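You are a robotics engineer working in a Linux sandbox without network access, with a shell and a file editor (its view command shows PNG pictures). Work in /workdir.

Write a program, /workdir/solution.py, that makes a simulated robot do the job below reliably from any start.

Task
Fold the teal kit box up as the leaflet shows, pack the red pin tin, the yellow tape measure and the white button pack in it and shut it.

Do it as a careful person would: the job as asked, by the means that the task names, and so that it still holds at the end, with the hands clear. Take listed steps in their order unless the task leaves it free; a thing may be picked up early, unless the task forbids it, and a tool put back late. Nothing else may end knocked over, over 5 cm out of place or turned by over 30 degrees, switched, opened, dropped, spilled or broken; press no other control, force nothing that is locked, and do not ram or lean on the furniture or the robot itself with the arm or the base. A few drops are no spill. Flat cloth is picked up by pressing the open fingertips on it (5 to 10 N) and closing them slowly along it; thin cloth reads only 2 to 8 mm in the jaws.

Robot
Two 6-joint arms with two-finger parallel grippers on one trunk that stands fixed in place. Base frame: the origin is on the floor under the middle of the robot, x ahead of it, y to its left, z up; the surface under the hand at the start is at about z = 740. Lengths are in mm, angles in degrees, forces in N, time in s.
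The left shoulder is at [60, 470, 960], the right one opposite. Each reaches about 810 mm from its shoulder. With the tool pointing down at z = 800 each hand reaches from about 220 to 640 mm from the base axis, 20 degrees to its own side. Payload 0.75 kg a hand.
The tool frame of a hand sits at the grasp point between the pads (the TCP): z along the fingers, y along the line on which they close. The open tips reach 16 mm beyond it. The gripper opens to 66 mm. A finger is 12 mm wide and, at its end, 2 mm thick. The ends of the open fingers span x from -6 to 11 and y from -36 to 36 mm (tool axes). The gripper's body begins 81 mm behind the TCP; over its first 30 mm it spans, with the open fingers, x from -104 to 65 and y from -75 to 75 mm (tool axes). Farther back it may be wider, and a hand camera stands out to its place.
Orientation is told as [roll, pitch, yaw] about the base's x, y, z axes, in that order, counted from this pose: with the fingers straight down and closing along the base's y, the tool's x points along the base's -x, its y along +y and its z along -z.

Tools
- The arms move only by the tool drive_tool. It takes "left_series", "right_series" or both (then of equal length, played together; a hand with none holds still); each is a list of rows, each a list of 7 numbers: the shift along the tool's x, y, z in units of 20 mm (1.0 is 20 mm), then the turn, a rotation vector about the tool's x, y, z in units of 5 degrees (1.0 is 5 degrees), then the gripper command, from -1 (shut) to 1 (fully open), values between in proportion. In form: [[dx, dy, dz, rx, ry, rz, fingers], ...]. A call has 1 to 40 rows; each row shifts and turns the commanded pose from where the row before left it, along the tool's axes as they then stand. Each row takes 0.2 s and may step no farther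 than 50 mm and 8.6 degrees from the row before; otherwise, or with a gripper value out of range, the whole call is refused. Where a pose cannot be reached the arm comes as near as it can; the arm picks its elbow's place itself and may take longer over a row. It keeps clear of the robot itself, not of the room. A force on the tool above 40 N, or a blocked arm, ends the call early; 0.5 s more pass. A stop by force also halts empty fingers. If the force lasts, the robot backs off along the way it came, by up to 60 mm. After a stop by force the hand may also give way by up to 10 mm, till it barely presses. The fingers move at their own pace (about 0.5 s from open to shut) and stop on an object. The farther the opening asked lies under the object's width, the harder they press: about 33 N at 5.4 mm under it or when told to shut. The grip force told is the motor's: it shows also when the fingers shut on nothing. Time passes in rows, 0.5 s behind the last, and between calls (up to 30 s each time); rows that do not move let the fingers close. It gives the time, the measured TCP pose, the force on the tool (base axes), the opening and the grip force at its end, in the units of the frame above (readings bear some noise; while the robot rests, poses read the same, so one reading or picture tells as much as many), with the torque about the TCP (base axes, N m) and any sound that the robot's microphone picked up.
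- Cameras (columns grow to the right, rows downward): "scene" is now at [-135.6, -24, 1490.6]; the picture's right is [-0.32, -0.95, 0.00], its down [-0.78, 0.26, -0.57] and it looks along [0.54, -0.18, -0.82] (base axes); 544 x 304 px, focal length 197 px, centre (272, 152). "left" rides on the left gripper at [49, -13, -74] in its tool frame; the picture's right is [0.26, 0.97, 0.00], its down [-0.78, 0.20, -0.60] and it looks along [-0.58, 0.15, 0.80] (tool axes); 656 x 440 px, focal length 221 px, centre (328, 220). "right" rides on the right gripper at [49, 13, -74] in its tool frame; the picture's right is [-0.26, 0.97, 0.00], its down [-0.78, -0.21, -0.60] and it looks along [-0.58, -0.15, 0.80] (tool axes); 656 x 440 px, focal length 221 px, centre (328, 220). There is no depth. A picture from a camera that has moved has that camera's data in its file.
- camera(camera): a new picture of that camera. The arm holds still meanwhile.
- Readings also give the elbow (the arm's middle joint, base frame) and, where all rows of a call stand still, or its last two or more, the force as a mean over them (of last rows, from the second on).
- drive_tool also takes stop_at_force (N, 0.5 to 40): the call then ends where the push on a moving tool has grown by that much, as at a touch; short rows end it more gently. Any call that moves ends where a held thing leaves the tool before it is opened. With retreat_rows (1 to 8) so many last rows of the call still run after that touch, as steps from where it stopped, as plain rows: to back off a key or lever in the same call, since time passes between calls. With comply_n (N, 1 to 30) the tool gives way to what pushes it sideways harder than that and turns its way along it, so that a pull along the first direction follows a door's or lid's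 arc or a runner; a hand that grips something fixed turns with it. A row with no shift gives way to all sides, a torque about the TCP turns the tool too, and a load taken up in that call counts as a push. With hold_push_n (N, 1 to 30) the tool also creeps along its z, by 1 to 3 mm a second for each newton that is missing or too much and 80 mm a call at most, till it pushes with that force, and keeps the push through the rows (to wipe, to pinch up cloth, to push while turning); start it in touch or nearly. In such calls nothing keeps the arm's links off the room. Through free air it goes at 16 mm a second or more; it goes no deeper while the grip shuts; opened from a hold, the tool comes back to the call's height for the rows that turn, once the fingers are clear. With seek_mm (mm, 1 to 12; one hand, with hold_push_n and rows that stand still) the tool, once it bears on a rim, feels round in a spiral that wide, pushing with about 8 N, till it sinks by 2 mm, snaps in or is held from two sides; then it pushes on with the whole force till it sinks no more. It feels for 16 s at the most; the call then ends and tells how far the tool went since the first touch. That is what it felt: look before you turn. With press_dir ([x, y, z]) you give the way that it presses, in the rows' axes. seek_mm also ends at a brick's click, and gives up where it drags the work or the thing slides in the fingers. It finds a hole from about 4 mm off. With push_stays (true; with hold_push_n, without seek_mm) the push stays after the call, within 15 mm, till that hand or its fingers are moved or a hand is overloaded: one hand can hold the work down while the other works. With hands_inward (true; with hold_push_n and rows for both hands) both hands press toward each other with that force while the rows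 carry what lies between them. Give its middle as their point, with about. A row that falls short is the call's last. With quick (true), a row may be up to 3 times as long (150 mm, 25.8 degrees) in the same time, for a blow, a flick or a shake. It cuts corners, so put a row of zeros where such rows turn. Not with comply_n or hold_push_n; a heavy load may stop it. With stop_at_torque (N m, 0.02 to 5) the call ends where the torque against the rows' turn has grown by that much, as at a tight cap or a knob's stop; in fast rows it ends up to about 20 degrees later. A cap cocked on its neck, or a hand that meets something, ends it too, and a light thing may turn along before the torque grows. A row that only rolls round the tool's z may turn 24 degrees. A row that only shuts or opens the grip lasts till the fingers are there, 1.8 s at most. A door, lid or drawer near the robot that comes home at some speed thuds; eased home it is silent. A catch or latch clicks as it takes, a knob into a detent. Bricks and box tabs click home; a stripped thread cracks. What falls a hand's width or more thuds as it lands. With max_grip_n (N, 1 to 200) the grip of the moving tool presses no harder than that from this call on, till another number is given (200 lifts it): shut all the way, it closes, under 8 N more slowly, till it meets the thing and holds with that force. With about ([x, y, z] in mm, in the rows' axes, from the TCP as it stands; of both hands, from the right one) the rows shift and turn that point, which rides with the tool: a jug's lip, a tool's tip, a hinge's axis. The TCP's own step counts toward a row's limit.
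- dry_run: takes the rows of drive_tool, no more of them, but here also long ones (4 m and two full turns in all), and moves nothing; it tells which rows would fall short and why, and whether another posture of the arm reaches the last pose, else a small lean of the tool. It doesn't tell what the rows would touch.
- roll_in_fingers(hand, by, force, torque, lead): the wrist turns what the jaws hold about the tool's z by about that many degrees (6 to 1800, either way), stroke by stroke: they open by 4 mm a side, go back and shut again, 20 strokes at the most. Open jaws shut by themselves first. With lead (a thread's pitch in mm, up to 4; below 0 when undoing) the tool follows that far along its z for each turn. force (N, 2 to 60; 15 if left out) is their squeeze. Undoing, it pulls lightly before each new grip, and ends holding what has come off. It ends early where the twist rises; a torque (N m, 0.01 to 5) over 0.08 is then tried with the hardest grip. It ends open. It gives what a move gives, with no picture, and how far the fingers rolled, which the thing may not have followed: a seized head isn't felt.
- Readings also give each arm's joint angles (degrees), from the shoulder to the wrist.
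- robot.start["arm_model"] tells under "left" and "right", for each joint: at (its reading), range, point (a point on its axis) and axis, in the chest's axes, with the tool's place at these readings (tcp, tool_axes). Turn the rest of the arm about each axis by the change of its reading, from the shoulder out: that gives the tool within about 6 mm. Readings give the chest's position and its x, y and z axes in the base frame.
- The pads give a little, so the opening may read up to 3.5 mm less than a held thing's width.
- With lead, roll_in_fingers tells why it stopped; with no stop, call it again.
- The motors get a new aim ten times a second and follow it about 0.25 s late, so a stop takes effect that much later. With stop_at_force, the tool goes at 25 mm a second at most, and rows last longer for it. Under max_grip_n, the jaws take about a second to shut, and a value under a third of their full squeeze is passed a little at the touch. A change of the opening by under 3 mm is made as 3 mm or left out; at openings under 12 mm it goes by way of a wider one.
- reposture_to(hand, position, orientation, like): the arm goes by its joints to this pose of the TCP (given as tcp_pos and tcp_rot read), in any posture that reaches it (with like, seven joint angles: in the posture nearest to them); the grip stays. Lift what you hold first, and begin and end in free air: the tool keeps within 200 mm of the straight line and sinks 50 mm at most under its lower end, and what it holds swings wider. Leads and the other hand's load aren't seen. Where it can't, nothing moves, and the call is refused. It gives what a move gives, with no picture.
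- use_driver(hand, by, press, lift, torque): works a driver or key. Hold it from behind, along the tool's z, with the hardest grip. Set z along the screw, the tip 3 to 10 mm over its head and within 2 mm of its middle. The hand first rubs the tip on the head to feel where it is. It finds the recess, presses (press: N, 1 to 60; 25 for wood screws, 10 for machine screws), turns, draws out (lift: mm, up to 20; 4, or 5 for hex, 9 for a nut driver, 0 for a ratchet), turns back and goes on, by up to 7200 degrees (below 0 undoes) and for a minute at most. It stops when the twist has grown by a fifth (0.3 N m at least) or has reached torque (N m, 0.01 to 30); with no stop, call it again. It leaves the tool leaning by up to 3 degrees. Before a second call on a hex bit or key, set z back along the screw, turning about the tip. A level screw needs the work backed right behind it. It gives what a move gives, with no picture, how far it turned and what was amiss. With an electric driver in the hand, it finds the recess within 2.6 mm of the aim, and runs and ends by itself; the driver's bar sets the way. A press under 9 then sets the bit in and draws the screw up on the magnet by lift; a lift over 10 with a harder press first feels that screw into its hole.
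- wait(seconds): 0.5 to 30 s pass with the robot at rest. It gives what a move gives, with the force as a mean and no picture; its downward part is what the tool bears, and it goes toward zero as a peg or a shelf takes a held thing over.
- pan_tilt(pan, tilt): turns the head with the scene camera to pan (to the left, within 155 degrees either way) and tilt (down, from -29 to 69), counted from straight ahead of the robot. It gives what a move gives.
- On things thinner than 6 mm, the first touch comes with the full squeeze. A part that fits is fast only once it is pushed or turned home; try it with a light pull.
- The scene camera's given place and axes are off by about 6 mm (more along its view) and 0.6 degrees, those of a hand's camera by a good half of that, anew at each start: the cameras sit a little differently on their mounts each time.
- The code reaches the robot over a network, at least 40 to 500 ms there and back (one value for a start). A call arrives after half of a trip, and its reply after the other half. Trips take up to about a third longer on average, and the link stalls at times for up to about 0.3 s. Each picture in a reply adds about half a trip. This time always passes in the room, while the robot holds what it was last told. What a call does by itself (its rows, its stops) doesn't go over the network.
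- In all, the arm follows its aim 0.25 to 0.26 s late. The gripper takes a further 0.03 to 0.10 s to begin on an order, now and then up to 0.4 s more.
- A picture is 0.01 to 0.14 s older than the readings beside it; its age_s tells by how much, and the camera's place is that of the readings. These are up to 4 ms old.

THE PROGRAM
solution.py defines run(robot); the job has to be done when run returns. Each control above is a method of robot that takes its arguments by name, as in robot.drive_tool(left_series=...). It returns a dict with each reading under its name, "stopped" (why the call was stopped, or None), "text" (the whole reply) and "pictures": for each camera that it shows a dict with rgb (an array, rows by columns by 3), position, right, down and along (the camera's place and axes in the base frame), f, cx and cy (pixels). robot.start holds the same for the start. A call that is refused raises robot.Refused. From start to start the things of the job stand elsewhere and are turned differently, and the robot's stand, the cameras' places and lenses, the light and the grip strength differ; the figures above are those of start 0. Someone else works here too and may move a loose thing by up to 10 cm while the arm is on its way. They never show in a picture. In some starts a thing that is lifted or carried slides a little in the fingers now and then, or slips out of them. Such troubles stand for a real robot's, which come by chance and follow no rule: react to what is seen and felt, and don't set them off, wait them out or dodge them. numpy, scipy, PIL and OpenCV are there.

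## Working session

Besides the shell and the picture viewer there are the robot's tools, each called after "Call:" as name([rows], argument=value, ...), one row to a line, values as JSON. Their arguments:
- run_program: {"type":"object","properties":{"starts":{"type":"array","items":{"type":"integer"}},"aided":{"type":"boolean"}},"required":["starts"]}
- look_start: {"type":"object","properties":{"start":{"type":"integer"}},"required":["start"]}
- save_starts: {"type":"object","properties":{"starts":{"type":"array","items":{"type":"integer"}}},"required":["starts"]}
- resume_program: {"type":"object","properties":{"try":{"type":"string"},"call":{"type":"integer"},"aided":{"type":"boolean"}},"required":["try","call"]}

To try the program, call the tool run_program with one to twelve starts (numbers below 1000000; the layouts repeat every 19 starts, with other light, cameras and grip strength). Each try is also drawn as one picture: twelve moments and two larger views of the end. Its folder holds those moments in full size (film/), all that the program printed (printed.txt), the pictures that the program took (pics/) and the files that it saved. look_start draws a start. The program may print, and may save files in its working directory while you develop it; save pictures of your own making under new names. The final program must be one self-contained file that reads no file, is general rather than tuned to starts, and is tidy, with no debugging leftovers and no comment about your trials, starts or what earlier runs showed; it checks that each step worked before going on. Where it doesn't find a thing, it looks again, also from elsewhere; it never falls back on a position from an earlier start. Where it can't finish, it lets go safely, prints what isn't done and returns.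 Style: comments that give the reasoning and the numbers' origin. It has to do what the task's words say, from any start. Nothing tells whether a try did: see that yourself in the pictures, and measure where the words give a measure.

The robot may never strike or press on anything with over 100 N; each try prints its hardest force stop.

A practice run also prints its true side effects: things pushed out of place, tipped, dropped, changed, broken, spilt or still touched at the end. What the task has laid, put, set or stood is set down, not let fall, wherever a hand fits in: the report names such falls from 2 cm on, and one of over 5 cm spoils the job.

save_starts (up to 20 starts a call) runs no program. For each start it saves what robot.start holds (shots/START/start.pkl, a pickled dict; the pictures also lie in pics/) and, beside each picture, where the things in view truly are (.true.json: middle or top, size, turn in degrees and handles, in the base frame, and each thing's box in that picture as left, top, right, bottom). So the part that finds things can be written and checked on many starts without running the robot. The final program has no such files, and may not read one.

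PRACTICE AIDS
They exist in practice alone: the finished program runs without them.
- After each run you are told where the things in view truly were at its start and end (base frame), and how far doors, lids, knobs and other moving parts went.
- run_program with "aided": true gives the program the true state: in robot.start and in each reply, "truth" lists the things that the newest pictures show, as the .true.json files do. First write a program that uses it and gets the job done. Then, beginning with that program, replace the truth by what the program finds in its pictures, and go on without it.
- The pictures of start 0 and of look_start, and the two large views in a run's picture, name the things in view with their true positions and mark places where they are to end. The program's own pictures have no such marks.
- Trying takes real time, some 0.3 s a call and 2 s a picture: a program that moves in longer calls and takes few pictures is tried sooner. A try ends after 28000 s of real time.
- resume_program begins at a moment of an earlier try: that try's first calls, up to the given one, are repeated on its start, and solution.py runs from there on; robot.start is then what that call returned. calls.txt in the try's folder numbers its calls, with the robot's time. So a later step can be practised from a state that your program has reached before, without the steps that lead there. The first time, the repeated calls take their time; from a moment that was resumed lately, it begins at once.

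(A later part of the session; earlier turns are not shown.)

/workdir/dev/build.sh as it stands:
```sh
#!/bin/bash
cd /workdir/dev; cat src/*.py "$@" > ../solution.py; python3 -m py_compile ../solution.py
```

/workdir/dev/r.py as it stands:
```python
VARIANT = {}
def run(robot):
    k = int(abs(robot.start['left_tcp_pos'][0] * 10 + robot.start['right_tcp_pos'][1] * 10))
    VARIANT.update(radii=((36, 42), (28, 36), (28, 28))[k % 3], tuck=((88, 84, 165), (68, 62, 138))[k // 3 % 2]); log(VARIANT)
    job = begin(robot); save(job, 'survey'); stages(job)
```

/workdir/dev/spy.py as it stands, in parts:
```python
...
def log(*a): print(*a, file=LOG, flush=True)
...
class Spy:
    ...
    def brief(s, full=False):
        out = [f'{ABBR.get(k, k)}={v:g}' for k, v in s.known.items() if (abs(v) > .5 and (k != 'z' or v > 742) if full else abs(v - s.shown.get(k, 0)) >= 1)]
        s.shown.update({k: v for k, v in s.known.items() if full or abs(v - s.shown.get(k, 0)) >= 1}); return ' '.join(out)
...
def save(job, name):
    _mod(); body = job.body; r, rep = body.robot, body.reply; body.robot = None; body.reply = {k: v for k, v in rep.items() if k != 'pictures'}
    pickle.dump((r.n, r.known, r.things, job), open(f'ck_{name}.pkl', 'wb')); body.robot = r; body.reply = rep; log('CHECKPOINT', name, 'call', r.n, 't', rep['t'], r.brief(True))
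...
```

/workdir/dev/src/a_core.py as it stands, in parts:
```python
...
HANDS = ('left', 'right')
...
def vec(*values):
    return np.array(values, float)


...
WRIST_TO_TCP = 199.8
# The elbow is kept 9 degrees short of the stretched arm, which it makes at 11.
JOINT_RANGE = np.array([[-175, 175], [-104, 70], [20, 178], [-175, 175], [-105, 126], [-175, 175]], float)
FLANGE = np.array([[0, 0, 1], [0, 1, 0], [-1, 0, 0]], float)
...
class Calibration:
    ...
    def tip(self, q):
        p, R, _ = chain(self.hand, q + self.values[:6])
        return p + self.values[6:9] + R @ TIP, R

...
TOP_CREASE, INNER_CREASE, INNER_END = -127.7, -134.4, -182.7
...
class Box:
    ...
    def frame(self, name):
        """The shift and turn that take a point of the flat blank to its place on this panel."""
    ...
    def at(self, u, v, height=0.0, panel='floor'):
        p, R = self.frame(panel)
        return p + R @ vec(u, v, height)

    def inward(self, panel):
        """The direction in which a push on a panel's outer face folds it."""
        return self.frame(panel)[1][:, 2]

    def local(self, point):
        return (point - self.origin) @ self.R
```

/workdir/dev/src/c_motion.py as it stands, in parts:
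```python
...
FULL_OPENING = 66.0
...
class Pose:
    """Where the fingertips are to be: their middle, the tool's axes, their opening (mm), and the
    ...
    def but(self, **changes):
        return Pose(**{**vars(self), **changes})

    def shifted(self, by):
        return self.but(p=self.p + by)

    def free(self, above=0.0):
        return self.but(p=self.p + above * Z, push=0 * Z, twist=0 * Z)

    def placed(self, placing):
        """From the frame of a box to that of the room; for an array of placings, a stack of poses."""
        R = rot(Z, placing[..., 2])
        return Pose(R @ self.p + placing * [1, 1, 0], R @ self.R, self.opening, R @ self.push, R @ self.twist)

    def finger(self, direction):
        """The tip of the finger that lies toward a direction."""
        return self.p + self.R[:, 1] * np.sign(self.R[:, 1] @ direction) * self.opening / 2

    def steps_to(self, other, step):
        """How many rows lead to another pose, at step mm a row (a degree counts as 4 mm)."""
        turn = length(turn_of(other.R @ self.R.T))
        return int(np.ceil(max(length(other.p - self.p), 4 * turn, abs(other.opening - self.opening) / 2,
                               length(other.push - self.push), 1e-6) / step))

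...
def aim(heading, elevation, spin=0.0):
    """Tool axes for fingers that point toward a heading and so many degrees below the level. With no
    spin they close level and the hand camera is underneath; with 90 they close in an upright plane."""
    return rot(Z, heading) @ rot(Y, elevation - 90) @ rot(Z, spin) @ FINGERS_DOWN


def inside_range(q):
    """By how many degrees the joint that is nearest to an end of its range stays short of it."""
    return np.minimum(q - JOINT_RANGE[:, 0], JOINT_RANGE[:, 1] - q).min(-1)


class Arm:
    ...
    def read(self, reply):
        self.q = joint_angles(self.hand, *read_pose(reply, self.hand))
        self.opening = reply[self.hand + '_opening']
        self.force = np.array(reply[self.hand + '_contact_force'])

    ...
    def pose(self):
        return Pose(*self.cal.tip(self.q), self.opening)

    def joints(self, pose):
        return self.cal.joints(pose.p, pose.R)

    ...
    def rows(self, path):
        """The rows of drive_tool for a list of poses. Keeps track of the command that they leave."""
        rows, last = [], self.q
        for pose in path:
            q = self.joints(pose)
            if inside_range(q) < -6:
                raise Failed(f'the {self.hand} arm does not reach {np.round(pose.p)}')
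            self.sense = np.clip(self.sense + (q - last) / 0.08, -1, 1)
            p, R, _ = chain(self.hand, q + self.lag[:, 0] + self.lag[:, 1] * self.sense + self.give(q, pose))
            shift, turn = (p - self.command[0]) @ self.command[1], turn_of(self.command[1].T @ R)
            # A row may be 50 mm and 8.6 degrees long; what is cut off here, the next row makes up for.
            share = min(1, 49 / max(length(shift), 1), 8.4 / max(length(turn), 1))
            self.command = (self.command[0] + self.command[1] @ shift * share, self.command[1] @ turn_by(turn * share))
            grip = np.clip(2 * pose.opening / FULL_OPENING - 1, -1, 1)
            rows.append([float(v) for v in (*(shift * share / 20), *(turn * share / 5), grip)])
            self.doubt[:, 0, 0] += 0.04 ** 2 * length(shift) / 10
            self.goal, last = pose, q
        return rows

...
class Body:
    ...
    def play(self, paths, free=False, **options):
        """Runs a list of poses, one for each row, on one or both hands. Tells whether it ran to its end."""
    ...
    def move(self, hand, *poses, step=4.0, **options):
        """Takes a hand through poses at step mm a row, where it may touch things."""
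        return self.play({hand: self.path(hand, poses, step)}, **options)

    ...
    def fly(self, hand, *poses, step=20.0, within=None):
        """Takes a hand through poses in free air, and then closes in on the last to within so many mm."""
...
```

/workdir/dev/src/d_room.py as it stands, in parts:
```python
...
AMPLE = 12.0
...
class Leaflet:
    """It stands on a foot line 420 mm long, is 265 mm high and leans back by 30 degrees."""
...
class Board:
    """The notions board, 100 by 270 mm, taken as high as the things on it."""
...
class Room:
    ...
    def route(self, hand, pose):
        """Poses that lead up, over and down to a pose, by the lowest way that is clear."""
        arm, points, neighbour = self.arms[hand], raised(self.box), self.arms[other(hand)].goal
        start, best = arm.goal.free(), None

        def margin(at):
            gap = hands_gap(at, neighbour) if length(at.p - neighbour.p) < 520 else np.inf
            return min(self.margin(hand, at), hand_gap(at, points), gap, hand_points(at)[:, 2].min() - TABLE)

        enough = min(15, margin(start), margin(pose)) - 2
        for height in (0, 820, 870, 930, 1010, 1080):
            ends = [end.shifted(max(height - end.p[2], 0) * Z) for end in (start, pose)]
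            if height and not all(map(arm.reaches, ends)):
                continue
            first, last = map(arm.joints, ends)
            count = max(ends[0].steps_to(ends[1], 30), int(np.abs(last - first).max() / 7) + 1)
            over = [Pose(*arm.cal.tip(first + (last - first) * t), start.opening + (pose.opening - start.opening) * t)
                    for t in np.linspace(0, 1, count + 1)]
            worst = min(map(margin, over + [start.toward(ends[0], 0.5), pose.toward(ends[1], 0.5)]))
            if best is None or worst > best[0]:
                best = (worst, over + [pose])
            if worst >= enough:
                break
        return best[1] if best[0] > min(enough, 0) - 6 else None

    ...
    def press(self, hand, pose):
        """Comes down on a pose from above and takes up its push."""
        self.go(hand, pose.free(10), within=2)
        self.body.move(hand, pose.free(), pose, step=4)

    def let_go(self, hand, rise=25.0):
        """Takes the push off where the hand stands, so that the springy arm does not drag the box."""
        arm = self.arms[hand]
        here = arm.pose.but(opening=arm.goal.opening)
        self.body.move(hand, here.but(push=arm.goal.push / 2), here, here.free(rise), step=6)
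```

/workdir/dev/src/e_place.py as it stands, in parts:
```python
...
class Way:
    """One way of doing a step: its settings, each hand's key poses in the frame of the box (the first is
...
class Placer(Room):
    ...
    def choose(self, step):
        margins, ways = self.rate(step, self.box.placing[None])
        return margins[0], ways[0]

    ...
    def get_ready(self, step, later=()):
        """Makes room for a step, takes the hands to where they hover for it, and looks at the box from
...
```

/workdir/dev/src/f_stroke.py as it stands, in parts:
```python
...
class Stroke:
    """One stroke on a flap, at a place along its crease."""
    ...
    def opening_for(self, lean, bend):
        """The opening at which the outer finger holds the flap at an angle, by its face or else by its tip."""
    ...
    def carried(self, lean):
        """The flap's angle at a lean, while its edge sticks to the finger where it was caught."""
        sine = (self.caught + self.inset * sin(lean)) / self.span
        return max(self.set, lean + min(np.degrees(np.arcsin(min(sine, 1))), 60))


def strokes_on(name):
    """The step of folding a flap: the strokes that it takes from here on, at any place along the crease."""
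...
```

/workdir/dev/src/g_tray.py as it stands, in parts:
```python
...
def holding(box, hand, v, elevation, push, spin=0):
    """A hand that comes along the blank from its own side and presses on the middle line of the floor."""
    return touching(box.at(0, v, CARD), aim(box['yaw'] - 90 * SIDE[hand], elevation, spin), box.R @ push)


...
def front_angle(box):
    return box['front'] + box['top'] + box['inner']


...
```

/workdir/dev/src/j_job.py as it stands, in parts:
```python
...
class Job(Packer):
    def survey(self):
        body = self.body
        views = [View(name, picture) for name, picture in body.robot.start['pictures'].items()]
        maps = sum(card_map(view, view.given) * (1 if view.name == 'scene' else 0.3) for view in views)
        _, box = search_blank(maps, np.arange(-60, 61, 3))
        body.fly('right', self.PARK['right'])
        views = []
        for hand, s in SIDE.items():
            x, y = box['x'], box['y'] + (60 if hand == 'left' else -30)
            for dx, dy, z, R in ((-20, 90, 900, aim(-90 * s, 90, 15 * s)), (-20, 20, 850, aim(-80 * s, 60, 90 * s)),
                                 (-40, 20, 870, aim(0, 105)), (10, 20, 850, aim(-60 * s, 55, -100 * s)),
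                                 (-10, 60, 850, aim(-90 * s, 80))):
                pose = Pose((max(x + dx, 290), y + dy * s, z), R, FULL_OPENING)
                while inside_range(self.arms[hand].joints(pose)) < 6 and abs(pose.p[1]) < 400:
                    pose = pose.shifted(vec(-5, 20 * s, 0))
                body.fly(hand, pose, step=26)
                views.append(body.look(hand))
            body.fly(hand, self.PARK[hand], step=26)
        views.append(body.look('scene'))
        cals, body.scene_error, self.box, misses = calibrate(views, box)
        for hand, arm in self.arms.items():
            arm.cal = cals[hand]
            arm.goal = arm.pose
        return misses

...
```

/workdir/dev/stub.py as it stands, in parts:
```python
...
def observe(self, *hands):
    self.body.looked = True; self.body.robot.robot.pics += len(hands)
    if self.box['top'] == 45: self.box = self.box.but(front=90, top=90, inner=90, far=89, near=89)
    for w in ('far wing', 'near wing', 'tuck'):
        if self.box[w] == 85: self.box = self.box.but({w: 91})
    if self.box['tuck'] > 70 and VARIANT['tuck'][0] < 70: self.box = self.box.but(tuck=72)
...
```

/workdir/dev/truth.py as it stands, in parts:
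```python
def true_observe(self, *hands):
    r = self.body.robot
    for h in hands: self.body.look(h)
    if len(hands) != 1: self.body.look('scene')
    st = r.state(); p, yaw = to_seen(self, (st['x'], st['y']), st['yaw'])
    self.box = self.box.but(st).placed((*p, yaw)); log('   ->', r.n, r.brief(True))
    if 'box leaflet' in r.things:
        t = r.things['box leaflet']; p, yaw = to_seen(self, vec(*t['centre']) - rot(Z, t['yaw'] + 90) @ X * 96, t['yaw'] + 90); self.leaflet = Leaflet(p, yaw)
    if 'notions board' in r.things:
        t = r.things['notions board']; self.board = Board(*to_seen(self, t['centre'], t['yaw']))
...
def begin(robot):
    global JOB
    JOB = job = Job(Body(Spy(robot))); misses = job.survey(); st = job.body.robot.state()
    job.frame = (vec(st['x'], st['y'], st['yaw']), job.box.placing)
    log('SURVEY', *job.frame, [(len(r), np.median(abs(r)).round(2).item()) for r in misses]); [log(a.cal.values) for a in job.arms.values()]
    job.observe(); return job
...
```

```bash
cd /workdir/dev; cat src/h_lid.py src/i_pack.py; cat stub.py all.sh
```

```text
# ---------------------------------------------------------------------------------------------
# The back wall and the lid.
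# ---------------------------------------------------------------------------------------------
LIFTED = 68.0


def made_up(box):
    """The box as it will be once its front is locked and the lid's flaps are folded."""
    return box.but({name: max(box[name], 88) for name in ('far', 'near', 'front', 'top', 'inner', 'far wing', 'near wing')},
                   tuck=max(box['tuck'], 70))


def lifting_pose(box, back, opening, share):
    """The left hand on the tuck flap, by which it lifts the lid; it turns by a share of the lid's angle only."""
    bent, axis = box.but(back=back), box.R @ PANELS['back'].axis
    R = rot(axis, box['tuck'] + box['lid'] + box['back'] - 90 + share * (back - box['back'])) @ aim(box['yaw'], 90)
    return Pose(bent.at(0, TUCK_END - 16, CARD / 2, 'tuck'), R, opening, 1.5 * bent.inward('back') * (back > box['back']))


def lid_pose(box, back, lid, radius, force):
    """The shut left hand pushing on the lid from behind, so many mm from its crease."""
    bent = box.but(back=back, lid=lid)
    R = aim(box['yaw'] - 90, np.interp(back + lid, [40, 90, 160], [18, 32, 55]))
    return touching(bent.at(0, LID_CREASE + radius, 0, 'lid'), R, force * bent.inward('lid'), bent.inward('lid'))


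def behind_lid(box, radius):
    start = lid_pose(box, box['back'], box['lid'], radius, 0)
    return [start.shifted(60 * box.R[:, 1]), start.shifted(12 * box.R[:, 1])]


def tuck_pose(box, lid, tuck):
    """The shut right hand pushing on the tuck flap from the front."""
    bent, radius = box.but(back=90, lid=lid, tuck=tuck), 29
    force = crease_moment('tuck', box['tuck'], tuck) / radius
    return touching(bent.at(0, TUCK_CREASE + radius, 0, 'tuck'), aim(box['yaw'] + 90, 36),
                    force * bent.inward('tuck'), bent.inward('tuck'))


def on_ridge(box, push):
    """The right hand lying on the top of the front wall, which a fingertip would slip off."""
    R = aim(box['yaw'] + 90, 33)
    return Pose(box.at(0, -72, WALL + CARD + 0.5) + 14 * R[:, 2] + 10.4 * R[:, 0] * np.sign(R[2, 0]), R, 0, box.R @ vec(0, *push))


def back_step(box):
    box = made_up(box)
    rest, upright = box.but(back=max(box['back'], set_after(LIFTED))), box.but(back=92)
    for share in (0.7, 0.45):
        lifting = [lifting_pose(box, box['back'], 30, share).free(70)] + [lifting_pose(box, a, 0, share) for a in (0, LIFTED)]
        pushing = [*behind_lid(rest, 122), lid_pose(box, 92, 0, 122, 2)]
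        for v, elevation, spin in ((-5, 76, -90), (-5, 76, 90), (8, 64, -90), (8, 64, 90), (-5, 70, 0)):
            hold = holding(box, 'right', v, elevation, -12 * Z, spin)
            yield Way((share, hold), {'left': lifting * (box['back'] < 22) + pushing, 'right': [hold.free(80), hold]},
                      clearance([hold], raised(upright)) + 4)


def shut_step(box):
    box = made_up(box).but(back=max(box['back'], 45))
    left = [*behind_lid(box, 110), lid_pose(box, 90, 0, 110, 2), lid_pose(box, 90, 90, 75, 18)]
    right = [on_ridge(box, (0, 0)).free(50), on_ridge(box, (3, -14)), tuck_pose(box, 66, 55), tuck_pose(box, 75, 100)]
    yield Way((), {'left': left, 'right': right}, AMPLE)


class Lid(Tray):
    def lift_lid(self, share):
        body, box = self.body, self.box
        body.fly('left', lifting_pose(box, box['back'], 30, share).free(32), within=2)
        body.fly('left', lifting_pose(box, box['back'], 30, share), step=10)
        body.play({'left': [lifting_pose(box, box['back'], 0, share)] * 7}, max_grip_n=18)
        body.follow('left', [lifting_pose(box, a, 0, share) for a in np.linspace(box['back'], LIFTED, 9)[1:]], every=2, step=12)
        down = [lifting_pose(box, a, 0, share).free() for a in np.linspace(LIFTED, set_after(LIFTED), 4)]
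        loose = down[-1].but(opening=34)
        body.move('left', *down, loose, loose, loose.shifted(-45 * loose.R[:, 2]), step=12)
        self.box = box.but(back=set_after(LIFTED))

    def raise_back(self, share, hold):
        body = self.body
        self.press('right', hold.placed(self.box.placing))
        if self.box['back'] < 22:
            self.lift_lid(share)
            self.go('left', behind_lid(self.box, 122)[0])
            self.observe('left')
        box = self.box
        if box['back'] >= 22:
            angles = np.linspace(box['back'], 92, 9)
            body.fly('left', behind_lid(box, 122)[1], within=3)
            body.follow('left', [lid_pose(box, a, box['lid'], 122, a / 50) for a in angles], every=3, step=12)
            self.box = box.but(back=set_after(92))
            body.move('left', *[lid_pose(box, a, box['lid'], 122, 0) for a in np.linspace(92, 40, 5)],
                      behind_lid(self.box, 122)[0], step=16)
        self.let_go('right', 80)
        self.observe(*HANDS)

    def fold_back(self, later):
        for _ in range(4):
            if self.box['back'] > 38:
                return
            self.raise_back(*self.get_ready(back_step, later))
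        if self.box['back'] < 30:
            raise Failed('the back wall does not stay up')

    def push_shut(self):
        body, box, V = self.body, self.box, self.box.R[:, 1]
        self.press('right', on_ridge(box, (3, -14)))
        body.fly('left', behind_lid(box, 110)[1], within=3)
        body.heard = ''
        # The back wall has to stand before the wings come down, which is from 43 degrees of the lid on.
        body.follow('left', [lid_pose(box, a, box['lid'], 110, a / 45) for a in np.linspace(box['back'], 90, 6)], every=3, step=12)
        body.follow('left', [lid_pose(box, 90, a, np.interp(a, [0, 66], [110, 75]), 3) for a in (12, 24, 35, 44, 52, 58)
                             if a > box['lid'] or a == 58], step=8)
        clear = tuck_pose(box, 66, box['tuck']).free().shifted(-22 * V)
        self.let_go('right', 8)
        body.fly('right', self.arms['right'].goal.shifted(-45 * V), clear, step=12, within=2)
        body.follow('left', [lid_pose(box, 90, a, 75, 3.5) for a in (63, 66, 66)])
        body.look('right')
        # The left hand leans forward against the push on the tuck flap.
        last = tuck_pose(box, 66, 105)
        braced = lid_pose(box, 90, 66, 75, 5)
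        body.follow('left', [braced.but(push=braced.push - 0.3 * last.push)], limit=(14, 10))
        body.follow('right', [tuck_pose(box, 66, a) for a in np.linspace(min(box['tuck'], 95), 105, 4)])
        for lid in (70, 73, 76):
            down = lid_pose(box, 90, lid, 75, 6)
            body.play({hand: body.path(hand, [pose.shifted(self.arms[hand].ahead)], 3) for hand, pose in
                       (('left', down.but(push=down.push - 0.3 * last.push)), ('right', tuck_pose(box, lid, 104)))})
        body.follow('left', [lid_pose(box, 90, 78, 75, 6)])
        body.move('right', self.arms['right'].pose.free(3).shifted(-12 * V), clear.shifted(-25 * V), step=8)
        body.look('right')
        for lid, force in ((84, 7), (90, 8), (90, 14), (90, 20)):
            body.follow('left', [lid_pose(box, 90, lid, 75, force)], limit=(10, 3))
        self.let_go('left', 40)
        body.fly('left', self.arms['left'].goal.free(90).shifted(40 * V))
        self.box = box.but(back=90, lid=90, tuck=90)
        self.observe(*HANDS)

    def shut(self):
        for _ in range(2):
            self.get_ready(shut_step)
            self.push_shut()
            if self.box['back'] + self.box['lid'] > 170 and self.box['lid'] > 84:
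                return
        raise Failed('the lid does not stay shut')


# ---------------------------------------------------------------------------------------------
# Packing.
# ---------------------------------------------------------------------------------------------
# Length, width and height (mm).
SIZES = {'red pin tin': (66, 44, 20), 'white button pack': (70, 46, 21), 'yellow tape measure': (50, 50, 19)}
# Where each may lie in the box, as (u, v, direction of its length). These leave room for the fingers
# beside it, and for the wings and the tuck flap along the walls.
SLOTS = {'red pin tin': ((-39, 25, 0), (-31, 26, 90)), 'white button pack': ((39, 25, 0), (31, 25, 90)),
         'yellow tape measure': ((0, -33, 90),)}


class Thing:
    """A thing to be packed: the middle of its underside, and the direction of its length."""

    def __init__(self, name, foot, yaw):
        self.name, self.foot, self.yaw = name, np.array(foot, float), yaw
        self.length, self.width, self.height = SIZES[name]

    def grip(self, heading, tilt, opening, lean=0.0):
        """The hand across its width, tilted along its length and leaning sideways, the tips 4 mm over its foot."""
        R = rot(rot(Z, heading) @ X, lean) @ aim(heading, 90 - tilt)
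        return Pose(self.foot + (10 + abs(lean) / 4) * Z + 6 * R[:, 2], R, opening)


class Packer(Lid):
    def best_pick(self, thing, tilt):
        """The margin and the pose with which the right hand takes a thing at a tilt."""
        turns = (0, 180) if thing.length > thing.width else (0, 45, 90, 135, 180, 225, 270, 315)
        picks = [(lean, thing.grip(thing.yaw + turn, tilt, FULL_OPENING, lean)) for lean in (0, 7, -7, 14, -14) for turn in turns]
        rated = [(min(AMPLE, *(self.margin('right', pose, False) for pose in (pick, pick.free(80)))) - abs(lean) / 2
                  - abs(self.arms['right'].joints(pick)[5]) / 100 + 1, pick) for lean, pick in picks]
        return max(rated, key=lambda pair: pair[0])

    def pack_step(self, name):
        def step(box):
            box = made_up(box).but(back=max(box['back'], 46))
            points, thing = raised(box), self.things[name]
            for tilt in (0, 12, -12, 25, -25):
                reach, pick = self.best_pick(thing, tilt)
                for u, v, yaw in SLOTS[name]:
                    for turn in (0, 180):
                        put = Thing(name, box.at(u, v, CARD), yaw).grip(yaw + turn, tilt, thing.width + 7)
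                        yield Way((pick, put), {'right': [put.free(85), put]}, min(reach, clearance([put], points) + 8))
        return step

    def pack(self, name, later):
        body, arm, step = self.body, self.arms['right'], self.pack_step(name)
        if self.choose(step)[0] < -10:
            raise Failed(f'the right hand cannot bring the {name} into the box')
        pick, put = self.choose(step)[1].settings
        self.go('right', pick.free(90))
        self.find_things()
        pick, put = self.choose(step)[1].settings
        thing, put = self.things[name], put.placed(self.box.placing)
        body.fly('right', pick.free(30), within=1.5)
        body.fly('right', pick, step=8, within=2.5)
        body.play({'right': [pick.but(opening=0)] * 8}, max_grip_n=12)
        body.fly('right', pick.but(opening=0).free(85), step=14)
        self.go('right', put.but(opening=0).free(85))
        body.look('right')
        body.fly('right', put.but(opening=0).free(55), within=1.5)
        body.fly('right', put.but(opening=0).free(8), step=8, within=1.5)
        body.move('right', put.but(opening=0, push=-2 * Z), step=3)
        body.play({'right': [put] * 4})
        body.fly('right', put.free(20), put.free(95), step=10)
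        self.observe('right')
# kinematic dry run of the whole job: python3 stub.py STARTS...
import os, sys, pickle, json, glob, time
os.makedirs('/tmp/off', exist_ok=True); os.chdir('/tmp/off')
exec(open('/workdir/solution.py').read())
TP = np.load('/workdir/dev/trueposes.npy')
class Kin:
    Refused = Exception
    def __init__(s, n):
        s.start = pickle.load(open(f'/workdir/shots/{n}/start.pkl', 'rb')); s.pose = {h: read_pose(s.start, h) for h in HANDS}; s.open = {h: 66 for h in HANDS}; s.t = 0; s.pics = 0
        s.start['truth'] = [t for f in glob.glob(f'/workdir/shots/{n}/pics/*.true.json') for t in json.load(open(f))['things']]
    def reply(s):
        r = dict(stopped=None, text='t: 0', t=s.t)
        for h, (p, R) in s.pose.items():
            r.update({h + '_tcp_pos': p, h + '_tcp_rot': Rotation.from_matrix(R @ FINGERS_DOWN).as_euler('xyz', degrees=True), h + '_opening': s.open[h], h + '_contact_force': np.zeros(3), h + '_gripper_force': 0})
        return r
    def drive_tool(s, **kw):
        for h in HANDS:
            for row in kw.get(h + '_series', []):
                p, R = s.pose[h]; s.pose[h] = (p + R @ np.array(row[:3]) * 20, R @ turn_by(np.array(row[3:6]) * 5)); s.open[h] = (row[6] + 1) * 33
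                assert length(np.array(row[:3])) <= 2.5 and length(np.array(row[3:6])) <= 1.72
        s.t += 0.2 * len(kw.get('left_series', kw.get('right_series'))) + 0.7
        return s.reply()
    def camera(s, camera): s.pics += 1; return {**s.reply(), 'pictures': s.start['pictures']}
def give(self, q, pose): return _give(self, q, pose) * (np.ndim(q) > 1)
_give = Arm.give; Arm.give = give
def observe(self, *hands):
    self.body.looked = True; self.body.robot.robot.pics += len(hands)
    if self.box['top'] == 45: self.box = self.box.but(front=90, top=90, inner=90, far=89, near=89)
    for w in ('far wing', 'near wing', 'tuck'):
        if self.box[w] == 85: self.box = self.box.but({w: 91})
    if self.box['tuck'] > 70 and VARIANT['tuck'][0] < 70: self.box = self.box.but(tuck=72)
Room.observe = observe
_slide = Placer.slide
def slide(self, placing): self.slides.append((who(), np.round(placing).astype(int).tolist())); _slide(self, placing)
Placer.slide = slide
for n in map(int, sys.argv[1:]):
    LOG = open(f'log{n}.txt', 'w'); t0 = time.time()
    VARIANT.update(radii=(36, 42), tuck=((88, 84, 165), (68, 62, 138))[n % 2])
    robot = Kin(n); JOB = job = Job(Body(Spy(robot))); job.slides = []
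    for a in job.arms.values(): a.lag[:] = 0; a.learn = lambda b: None
    job.box = Box(dict(zip(('x', 'y', 'yaw'), TP[n][:3]))); job.frame = (job.box.placing,) * 2
    T = job.body.robot.things
    T.setdefault('box leaflet', dict(centre=(632, 147, 0) if n == 16 else (max(TP[n][0] + 247, 570), 140, 0), yaw=-90))
    if 'notions board' not in T: T['notions board'] = dict(centre=(vec(*T['red pin tin']['centre']) + T['white button pack']['centre']) / 2, yaw=T['red pin tin']['yaw'] - 3)
    t = T['box leaflet']; job.leaflet = Leaflet(vec(*t['centre']) - rot(Z, t['yaw'] + 90) @ X * 96, t['yaw'] + 90)
    t = T.get('notions board'); job.board = Board(t['centre'], t['yaw'])
    for k in SIZES:
        if k not in T: T[k] = dict(centre=2 * vec(*t['centre']) - next(T[o]['centre'] for o in SIZES if o in T and o[0] != 'y') if k[0] != 'y' else t['centre'], yaw=t['yaw'], tilt=0, foot_top_z=[749, 769])
    for h in HANDS[::-1]: job.body.fly(h, job.PARK[h])
    save = lambda *a: None
    try: stages(job)
    except Exception as e: print('ERR', repr(e))
    print(n, 'foot', round(job.leaflet.foot[0]), 'calls', job.body.robot.n, 't', round(robot.t), 'pics', robot.pics, 'cpu', round(time.time() - t0), np.round(TP[n][:3]), [s[1] for s in job.slides])
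cd /workdir/dev; (python3 stub.py 0 1 2 3 4 5 6 7 8 16 > /tmp/a.txt 2>&1 &  python3 stub.py 9 10 11 12 13 14 15 17 18 > /tmp/b.txt 2>&1; wait); cat /tmp/a.txt /tmp/b.txt | grep -v '^x=\|^done' | cut -c1-250 | sed 's/, /,/g'
```

```bash
cd /workdir/dev
python3 - <<'E'
import re
s=open('src/a_core.py').read()
s=s.replace("""# The elbow is kept 9 degrees short of the stretched arm, which it makes at 11.
JOINT_RANGE = np.array([[-175, 175], [-104, 70], [20, 178], [-175, 175], [-105, 126], [-175, 175]], float)""",
"""# The elbow is kept 9 degrees short of the stretched arm, which it makes at 11, and the wrist 8 degrees
# short of straight, where its two rolls would whirl round.
JOINT_RANGE = np.array([[-175, 175], [-104, 70], [20, 178], [-175, 175], [8, 126], [-175, 175]], float)""")
open('src/a_core.py','w').write(s)
s=open('src/c_motion.py').read()
s=s.replace("""    def give(self, q, pose):""","""    def swing(self, start, end):
        \"\"\"Poses from one to another, on the way that turns each joint evenly.\"\"\"
        first, last = self.joints(start), self.joints(end)
        count = max(start.steps_to(end, 30), int(np.abs(last - first).max() / 7) + 1)
        return [Pose(*self.cal.tip(first + (last - first) * t), start.opening + (end.opening - start.opening) * t)
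                for t in np.linspace(0, 1, count + 1)]

    def give(self, q, pose):""")
s=s.replace("if inside_range(q) < -6:","if inside_range(q) < -8.5:")
open('src/c_motion.py','w').write(s)
s=open('src/d_room.py').read()
a=s.index("            first, last = map(arm.joints, ends)"); b=s.index("            worst = min(")
s=s[:a]+"            over = arm.swing(*ends)\n"+s[b:]
open('src/d_room.py','w').write(s)
s=open('src/j_job.py').read()
s=s.replace("body.fly(hand, pose, step=26)","body.fly(hand, *self.arms[hand].swing(self.arms[hand].goal, pose)[1:], step=32)")
s=s.replace("body.fly(hand, self.PARK[hand], step=26)","body.fly(hand, *self.arms[hand].swing(self.arms[hand].goal, self.PARK[hand])[1:], step=32)")
open('src/j_job.py','w').write(s)
s=open('truth.py').read()
s=s.replace("    if 'notions board' in r.things:","    elif self.leaflet is None: self.leaflet = Leaflet((max(self.box['x'] + 151, 474), 140), 0)\n    if 'notions board' not in r.things and self.board is None: self.board = Board((450, -240), 0)\n    if 'notions board' in r.things:")
open('truth.py','w').write(s)
E
cat > x33.py <<'E'
def tips(job, hand, out):
    a = job.arms[hand].pose; o, i = job.box.local(a.finger(out)), job.box.local(a.finger(-out))
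    log('      inner', i, 'outer', o, 'lean', round(float(np.degrees(np.arcsin((o[2] - i[2]) / max(a.opening, 1)))), 1))
def test_stroke(self, name, hand, along, G, P, outer, drag, rate):
    body, stroke = self.body, Stroke(self.box, name, along); log('TEST', name, hand, along, G, P, outer, drag, rate)
    lean = stroke.lean
    def loaded(pose, extra, drag):
        half = pose.finger(stroke.outward) - pose.p
        return pose.but(push=pose.push - extra * Z - drag * stroke.outward, twist=pose.twist + np.cross(half, -extra * Z))
    body.fly(hand, stroke.start.free(12), within=1.2)
    l0 = -3 - 0.15 * outer
    body.move(hand, stroke.start, loaded(stroke.pose(l0, stroke.opening, P - outer / 2), outer, 0), step=3); tips(self, hand, stroke.outward)
    body.play({hand: [loaded(stroke.holding(l0, stroke.set, P - outer / 2), outer, drag).but(opening=30)] * 6}, max_grip_n=G); tips(self, hand, stroke.outward)
    path = [loaded(stroke.holding(a, stroke.carried(a), P - a / 8), 0, drag * (1 - a / 50)) for a in np.linspace(0, lean, int(lean / rate) + 1)]
    body.play({hand: [pose.but(opening=30) for pose in path]}, max_grip_n=G); tips(self, hand, stroke.outward)
    reached = stroke.carried(lean)
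    wide = np.minimum(stroke.opening_for(lean, reached) + vec(6, 14), FULL_OPENING)
    body.move(hand, stroke.pose(lean - 22, wide[0], 6), stroke.pose(lean - 32, wide[1], 0), stroke.pose(8, stroke.opening, 0).free(8), step=10)
    body.fly(hand, stroke.hover); self.observe(hand); log('RESULT', name, G, P, outer, drag, rate, '->', self.box[name])
def prying_poses(box, spin, force):
    R, poses = aim(box['yaw'] + 90, 80, spin), []
    across = R[:, 1] * np.sign(R[:, 1] @ box.R[:, 1])
    for angle in (0, 1.5, 4, 7, 11, 15, 20, 26, 32, 38, 44, 50):
        bent = box.but(front=box['front'] + angle)
        along, up = bent.frame('front')[1][:, 1], bent.inward('front')
        poses.append(Pose(bent.at(0, INNER_END, 0.3, 'inner') + 20 * across, R, 40, along * np.interp(angle, [15, 50], [force, 4]) + up * np.interp(angle, [0, 4], [-4, 2])))
    return poses
def pry_step(box):
    for spin in (-90, 90):
        poses = prying_poses(box, spin, 8); hold = holding(box, 'left', 30, 48, vec(0, -3, -21))
        yield Way((spin, hold), {'left': [hold.free(70), hold], 'right': [poses[0].free(70), poses[0], poses[-1]]}, AMPLE)
def test_pry(self, force):
    spin, hold = self.get_ready(pry_step); body, box = self.body, self.box; V = box.R[:, 1]; log('PRY', spin, force)
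    poses = prying_poses(box, spin, force); off = poses[0].free().shifted(-5 * V)
    self.press('left', hold.placed(box.placing))
    body.fly('right', off.free(10), within=1.5)
    body.move('right', off, off.but(push=-4 * Z), step=3); tips(self, 'right', -V)
    body.move('right', poses[0].but(push=3 * V - 4 * Z), poses[0], step=3); tips(self, 'right', -V)
    body.move('right', *poses[1:6], step=8); tips(self, 'right', -V)
    body.move('right', *poses[6:], step=12); tips(self, 'right', -V)
    body.move('right', poses[-1].free(), poses[-1].free(15).shifted(-15 * V), step=8)
    body.fly('right', poses[-1].free(40).shifted(-50 * V)); self.let_go('left'); self.observe(*HANDS)
    log('RESULT pry', force, '->', self.box['front'], self.box['top'], self.box['inner'])
VARIANT = {}
def run(robot):
    job = begin(robot); save(job, 'survey')
    V = [(16, 22, 6, 3, 5), (10, 20, 7, 0, 5), (16, 22, 0, 3, 5), (22, 24, 6, 6, 8)]
    for name, order in (('far', (0, 3, 3)), ('tuck', (1, 2, 0)), ('far wing', (2, 1, 0))):
        for k in order:
            try:
                if job.choose(strokes_on(name))[0] < -3 and name != 'far': log('SKIP', name); break
                test_stroke(job, name, *job.get_ready(strokes_on(name), [pry_step]), *V[k])
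            except Failed as e: log('FAILED', e); break
            if job.box[name] > 2: break
    for force in (8, 11, 14):
        test_pry(job, force)
        if front_angle(job.box) > 6: break
    print(job.body.robot.brief(True))
E
sed -n 1,400p src/b_vision.py
```

```text
# ---------------------------------------------------------------------------------------------
# Seeing. The box is found by fitting the edges of its model to the pictures.
# ---------------------------------------------------------------------------------------------
class View:
    """One picture, with the joint readings of the hand that took it (None for the scene camera)."""

    def __init__(self, name, picture, q=None, opening=None):
        self.name, self.q, self.opening = name, q, opening
        self.f, self.centre = picture['f'], vec(picture['cx'], picture['cy']) - 0.5
        self.given = (np.array(picture['position'], float),
                      np.array([picture['right'], picture['down'], picture['along']], float).T)
        self.rgb = np.asarray(picture['rgb'], np.float32)
        self.height, self.width = self.rgb.shape[:2]
        smooth = cv2.GaussianBlur(self.rgb, (0, 0), 1.0)
        # Teal lacks red. The ratio tells card from table in any light; the difference places an edge.
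        self.excess = self.rgb[..., 1:].mean(2) - self.rgb[..., 0]
        self.bright = self.rgb.max(2)
        self.teal = (smooth[..., 1:].mean(2) + 12) / (smooth[..., 0] + 12) > 1.32
        self.dark = (smooth.max(2) < 72) & ~self.teal

    def project(self, camera, points):
        local = (points - camera[0]) @ camera[1]
        return self.f * local[..., :2] / np.maximum(local[..., 2:], 1.0) + self.centre

    def depth(self, camera, points):
        return (points - camera[0]) @ camera[1][:, 2]

    def on_plane(self, camera, pixels, z):
        rays = np.concatenate([(pixels - self.centre) / self.f, np.ones_like(pixels[..., :1])], -1) @ camera[1].T
        return camera[0] + rays * (z - camera[0][2]) / np.minimum(rays[..., 2:], -1e-3)

    def sample(self, image, pixels, outside=0.0):
        return map_coordinates(np.asarray(image, np.float32), [pixels[..., 1], pixels[..., 0]], order=1, cval=outside)

    def from_above(self, camera, image, z):
        """The image as a map of the plane at height z, on the cells of GRID; 0 where it isn't seen."""
        points = np.dstack([GRID, np.full(GRID.shape[:2], z)])
        return self.sample(image, self.project(camera, points)) * (self.depth(camera, points) > 20)

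    def normals(self, camera, points, along, outward):
        """Where points of an edge show, and the picture's direction across the edge to its outer side."""
        at = self.project(camera, points)
        tangent = self.project(camera, points + along) - at
        normal = tangent[:, ::-1] * [1, -1] / np.maximum(np.linalg.norm(tangent, axis=1, keepdims=True), 1e-6)
        side = np.sum((self.project(camera, points + outward) - at) * normal, axis=1, keepdims=True)
        return at, normal * np.where(side < 0, -1, 1)

    def steps(self, image, at, normal, reach, allowed):
        """Looks across an edge, within reach pixels, for the steepest fall of the image that
        allowed(pixels inside, pixels outside) admits. Gives its size and its place."""
        offsets = np.arange(-reach - 1.5, reach + 1.6, 0.5)
        line = at[:, None] + normal[:, None] * offsets[:, None]
        step = normal[:, None]
        fall = np.nan_to_num(self.sample(image, line - step, np.nan) - self.sample(image, line + step, np.nan))
        score = fall * allowed(line - 2.5 * step, line + 2.5 * step) * (1 - 0.4 * (offsets / (reach + 1.5)) ** 2)
        best = score[:, 3:-3].argmax(1)[:, None] + 3
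        near = best + np.arange(-3, 4)
        weight = np.take_along_axis(fall, near, 1)
        weight = np.maximum(weight - 0.4 * weight[:, 3:4], 0) + 1e-9
        shift = (weight * offsets[near]).sum(1) / weight.sum(1)
        return np.take_along_axis(score, best, 1)[:, 0], at + normal * shift[:, None]


CELL = 4.0
GRID = np.dstack(np.meshgrid(np.arange(-60, 900, CELL), np.arange(-640, 720, CELL), indexing='ij'))


def edge_samples(panel, spacing=4.0):
    """Points along a panel's outline, with the outward direction there, in the blank's frame."""
    points, outward = [], []
    for a, b in zip(panel.outline, np.roll(panel.outline, -1, 0)):
        span, along = length(b - a) - 4, unit(b - a)
        count = max(1, int(span / spacing))
        points += [[*(a + along * t), CARD / 2] for t in 2 + (np.arange(count) + 0.5) * span / count]
        outward += [[along[1], -along[0], 0]] * count
    return np.array(points), np.array(outward)


EDGES = {name: edge_samples(panel) for name, panel in PANELS.items()}


def first_hit(box, origin, targets):
    """How far along the ray to each target (as a share of its length) the first panel is met."""
    nearest = np.full(len(targets), np.inf)
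    for name, panel in PANELS.items():
        p, R = box.frame(name)
        start, rays = (origin - p) @ R, (targets - origin) @ R
        sides = np.roll(panel.outline, -1, 0) - panel.outline
        inward = sides[:, ::-1] * [-1, 1]
        for height in (0, CARD):
            share = (height - start[2]) / np.where(np.abs(rays[:, 2]) < 1e-9, 1e-9, rays[:, 2])
            met = start[:2] + rays[:, :2] * share[:, None]
            inside = np.all(met @ inward.T >= np.sum(panel.outline * inward, axis=1), axis=1) & (share > 0)
            nearest = np.where(inside, np.minimum(nearest, share), nearest)
    return nearest


class Outline:
    """The edge points of a box's model that a camera should see, and where they should show."""

    def __init__(self, view, camera, box):
        names, flat, points, along, outward = [], [], [], [], []
        for name, (samples, out) in EDGES.items():
            p, R = box.frame(name)
            eye = (camera[0] - p) @ R - samples
            # Where the cut rim faces the camera the outline is the far face's edge, else the near one's.
            shown = samples + Z * (CARD / 2 * np.sign(eye[:, 2:]) * -np.sign(np.sum(eye * out, 1, keepdims=True)))
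            names += [name] * len(samples)
            flat.append(shown)
            points.append(p + shown @ R.T)
            along.append(np.cross(Z, out) @ R.T)
            outward.append((out + (shown - samples)) @ R.T)
        names, flat, points, along, outward = np.array(names), *map(np.vstack, (flat, points, along, outward))
        at, normal = view.normals(camera, points, along, outward)
        depth = view.depth(camera, points)
        keep = (depth > 25) & np.all((at > 3) & (at < [view.width - 4, view.height - 4]), axis=1)
        # A ray just outside the edge shows what lies behind it: nothing of the box, or a farther panel.
        beside = np.c_[(at + 2.5 * normal - view.centre) / view.f, np.ones(len(at))] * depth[:, None]
        behind = np.full(len(at), -np.inf)
        behind[keep] = (first_hit(box, camera[0], camera[0] + beside[keep] @ camera[1].T) - 1) * depth[keep]
        keep &= behind > 10
        self.names, self.flat, self.at, self.normal = names[keep], flat[keep], at[keep], normal[keep]
        self.against_room = np.isinf(behind[keep])


class Matches:
    """Edge points of the box's model, paired with the places where a picture shows them."""

    def __init__(self, view, camera, box, reach):
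        outline = Outline(view, camera, box)

        def card_to_room(inside, outside):
            # A dark neighbour may be a finger in front of the card, so such edges are left out.
            return view.sample(view.teal, inside) * (1 - view.sample(view.teal | view.dark, outside, 1))

        size, found = view.steps(view.excess, outline.at, outline.normal, reach, card_to_room)
        keep = (size > 10) & outline.against_room
        self.view, self.found, self.normal = view, found[keep], outline.normal[keep]
        self.names, self.flat = outline.names[keep], outline.flat[keep]
        self.groups = [(name, self.names == name) for name in set(self.names)]

    def misses(self, camera, box):
        points = np.zeros_like(self.flat)
        for name, rows in self.groups:
            p, R = box.frame(name)
            points[rows] = p + self.flat[rows] @ R.T
        return np.sum((self.view.project(camera, points) - self.found) * self.normal, axis=1)


def robust_fit(misses, spread, start, scale):
    """Least squares in which the pixel misses count less beyond scale, while each unknown is drawn
    to zero as its spread says. Gives the unknowns and their standard errors."""
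    x = start.copy()
    for _ in range(4):
        miss = misses(x)
        slopes = np.column_stack([(misses(x + 0.01 * step) - miss) / 0.01 for step in np.eye(len(x))])
        # Neighbouring edge points err together, so each counts as if it were good to 1.5 px only.
        weight = 1 / (1 + (miss / scale) ** 2) / max(1.5, scale) ** 2
        normal = (slopes.T * weight) @ slopes + np.diag(spread ** -2.0)
        step = np.linalg.solve(normal, (slopes.T * weight) @ miss + x / spread ** 2)
        x -= step
        if np.abs(step).max() < 0.02:
            break
    return x, np.sqrt(np.diag(np.linalg.inv(normal)))


def moved(camera, x):
    return camera[0] + x[:3], turn_by(x[3:6]) @ camera[1]


def search_blank(maps, yaws):
    """Slides the flat blank over a map that is positive on card and negative on bare table."""
    size, best = 181, (-np.inf, None)
    for yaw in yaws:
        box = Box(dict(x=0, y=0, yaw=yaw))
        shape = np.zeros((size, size), np.float32)
        for panel in PANELS.values():
            corners = np.array([box.at(u, v)[1::-1] for u, v in panel.outline]) / CELL + size // 2
            cv2.fillPoly(shape, [np.round(corners).astype(np.int32)], 1)
        shape -= (cv2.dilate(shape, np.ones((9, 9))) - shape) * 1.5
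        score = cv2.filter2D(maps.astype(np.float32), -1, shape, borderType=cv2.BORDER_CONSTANT)
        cell = np.unravel_index(score.argmax(), score.shape)
        if score[cell] > best[0]:
            best = (score[cell], Box(dict(x=GRID[cell][0], y=GRID[cell][1], yaw=yaw)))
    return best


def card_map(view, camera):
    return view.from_above(camera, view.teal * 1.0 - (~view.teal & ~view.dark), TABLE + CARD)


def finger_edges(opening):
    """Points on the outlines of both fingers near their ends (tool frame, measured on the gripper)."""
    lines = [((9.0, 0.1, 16.5), (-0.4, 0.0, 16.5), 0.2, 0.8, 6), ((-0.4, 0.0, 16.5), (-19.0, 5.1, -35), 0.04, 0.9, 16),
             ((9.0, 2.26, 17.2), (14.57, 13.72, -10), 0.06, 0.9, 14)]
    points, along, outward = [], [], []
    for s in (1, -1):
        for a, b, first, last, count in lines:
            a, b = [(vec(*end) + Y * opening / 2) * [1, s, 1] for end in (a, b)]
            on = a + (b - a) * np.linspace(first, last, count)[:, None]
            points.append(on)
            along.append(np.tile(unit(b - a), (count, 1)))
            outward.append((on - vec(0, s * (opening / 2 + 3), 0)) / 20)
    return map(np.vstack, (points, along, outward))


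def find_mount(views):
    """How a hand's camera sits on its mount, from where the open fingers show in its pictures."""
    hand = views[0].name
    points, along, outward = finger_edges(views[0].opening)

    def mount(shift):
        return Calibration(hand, np.r_[np.zeros(9), shift, np.zeros(3)]).mount()

    # The fingers stand still in the picture while the room moves, so the brightest of all views is clean.
    light = np.log(np.max([view.bright for view in views], axis=0) + 30)
    view = views[0]
    _, normal = view.normals(mount(np.zeros(3)), points, along, outward)
    span = np.arange(-8, 8.1, 1.0)
    shifts = np.stack(np.meshgrid(span, span, span), -1).reshape(-1, 1, 3)
    at = view.project(mount(np.zeros(3)), points - shifts)
    contrast = np.clip(view.sample(light, at + 2 * normal) - view.sample(light, at - 2 * normal), 0, 0.6)
    shift = shifts[contrast.sum(1).argmax(), 0]
    for reach in (3, 2):
        size, found = view.steps(-np.exp(light), view.project(mount(shift), points), normal, reach, lambda *_: 1)
        good = size > 15
        shift, _ = robust_fit(lambda x: 4 * np.sum(((view.project(mount(x), points) - found) * normal)[good], 1),
                              np.full(3, 3.0), shift, 2.0)
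    return shift


def place_camera(view, camera, box):
    """Where a camera truly is, as the flat blank shows it, starting from a rough place."""
    _, seen = search_blank(card_map(view, camera), box['yaw'] + np.arange(-10, 10.1, 2.5))
    turn = box.R @ seen.R.T
    start = np.r_[box.origin + turn @ (camera[0] - seen.origin) - camera[0], turn_of(turn)]
    best = None
    for x in (start, np.zeros(6)):
        for reach in (16, 12, 8, 5, 3, 2):
            matches = Matches(view, moved(camera, x), box, reach)
            x, _ = robust_fit(lambda x: matches.misses(moved(camera, x), box), np.r_[[12.0] * 3, [3.5] * 3], x, reach / 3)
        count = np.sum(np.abs(matches.misses(moved(camera, x), box)) < 0.7)
        if best is None or count > best[0]:
            best = (count, matches)
    return best


def calibrate(views, box):
    """Finds both arms' calibrations and the flat blank's place from pictures of the blank."""
    mounts = {hand: find_mount([view for view in views if view.name == hand]) for hand in HANDS}
    base = {hand: np.r_[np.zeros(9), mounts[hand], np.zeros(3)] for hand in HANDS}
    spread = Calibration.SPREAD.copy()
    spread[9:12] = 0.35

    def unpack(x):
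        cals = {hand: Calibration(hand, base[hand] + x[15 * i:15 * i + 15]) for i, hand in enumerate(HANDS)}
        cameras = [cals[view.name].camera(view.q) if view.name in cals else moved(view.given, x[30:36])
                   for view in views]
        return cals, cameras, box.but({key: box[key] + d for key, d in zip(('x', 'y', 'yaw'), x[36:])})

    def misses(x):
        _, cameras, placed = unpack(x)
        return np.concatenate([m.misses(camera, placed) for m, camera in zip(matches, cameras)])

    spread = np.r_[spread, spread, [5.0] * 3, [0.5] * 3, 30, 30, 10]
    x = np.zeros(39)
    matches = [place_camera(view, camera, box)[1] for view, camera in zip(views, unpack(x)[1])]
    for scale in (20, 8, 3):
        x, _ = robust_fit(misses, spread, x, scale)
    for reach in (5, 3, 2):
        _, cameras, placed = unpack(x)
        matches = [Matches(view, camera, placed, reach) for view, camera in zip(views, cameras)]
        x, _ = robust_fit(misses, spread, x, reach / 3)
    cals, cameras, placed = unpack(x)
    return cals, x[30:36], placed, [m.misses(camera, placed) for m, camera in zip(matches, cameras)]
```

```bash
cd /workdir/dev; ./build.sh spy.py truth.py r.py; timeout 550 bash all.sh
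```

```text
0 foot 487 calls 345 t 840 pics 94 cpu 20 [278. 157.   0.] [[294,160,-5],[318,160,-5],[360,300,-25],[330,180,-5],[336,140,5],[324,120,-5],[366,100,-5],[366,60,0]]
1 foot 467 calls 332 t 812 pics 86 cpu 17 [302. 161.  16.] [[372,340,-15],[312,180,5],[336,120,0],[336,100,5],[354,100,-5],[342,80,-5]]
2 foot 604 calls 305 t 718 pics 73 cpu 13 [453.  83.   5.] [[426,80,10],[408,60,0],[396,40,0]]
3 foot 494 calls 308 t 728 pics 74 cpu 10 [343.  57.  18.] [[390,240,0],[348,40,0],[366,40,-5]]
4 foot 469 calls 334 t 842 pics 87 cpu 15 [300.   7.  26.] [[366,300,-20],[330,200,-5],[318,100,10],[324,100,5],[342,120,5],[336,100,-10]]
5 foot 554 calls 308 t 739 pics 73 cpu 15 [403. 144.  -7.] [[348,100,5],[366,100,-5],[354,80,-5]]
6 foot 484 calls 316 t 770 pics 78 cpu 11 [287.  42. -17.] [[318,40,-5],[366,300,-25],[348,40,0],[366,40,-5]]
7 foot 471 calls 341 t 847 pics 91 cpu 15 [293.  81.  -5.] [[324,80,5],[366,340,-20],[306,200,5],[324,220,-5],[330,100,5],[318,100,0],[372,60,0]]
8 foot 524 calls 314 t 755 pics 77 cpu 15 [341. 162.  -5.] [[396,120,5],[354,100,0],[366,100,-5],[366,60,0]]
16 foot 536 calls 314 t 758 pics 77 cpu 17 [385. 117.  -4.] [[366,120,-5],[402,120,5],[366,100,-5],[366,60,0]]
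9 foot 474 calls 333 t 842 pics 87 cpu 15 [304.  22.  27.] [[306,40,20],[372,-40,15],[366,-40,10],[324,160,-5],[336,100,5],[336,100,-10]]
failed in fold_sides Failed('there is no room on the table for the next step')
10 foot 481 calls 30 t 92 pics 9 cpu 10 [273. 165. -20.] [[306,160,-5]]
11 foot 605 calls 314 t 751 pics 77 cpu 15 [454.  84.   8.] [[426,80,10],[390,60,15],[408,60,5],[390,40,5]]
12 foot 532 calls 306 t 725 pics 74 cpu 15 [381.  90.  17.] [[402,80,5],[402,60,5],[390,40,5]]
13 foot 525 calls 316 t 766 pics 78 cpu 13 [374. 157.   1.] [[354,160,0],[396,120,5],[330,120,5],[342,100,-10]]
14 foot 474 calls 340 t 867 pics 91 cpu 17 [272.  -2.   3.] [[294,100,-5],[312,100,15],[372,-40,15],[366,-40,10],[324,160,-5],[336,100,5],[336,100,-10]]
15 foot 474 calls 332 t 820 pics 86 cpu 15 [285.  55.  11.] [[306,120,-5],[360,340,-25],[306,200,5],[324,180,-5],[336,100,5],[336,100,-10]]
17 foot 487 calls 325 t 811 pics 83 cpu 14 [289.  34.   8.] [[318,20,5],[372,300,-20],[330,180,-5],[336,100,5],[342,100,-10]]
18 foot 485 calls 355 t 863 pics 100 cpu 21 [282. 136. -15.] [[306,140,-5],[372,160,10],[372,120,15],[324,180,0],[354,120,5],[270,140,-5],[270,120,-15],[270,100,-25],[300,100,-10]]
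```

```bash
cd /workdir/dev; ./build.sh spy.py truth.py x33.py
```

```text
(no output)
```

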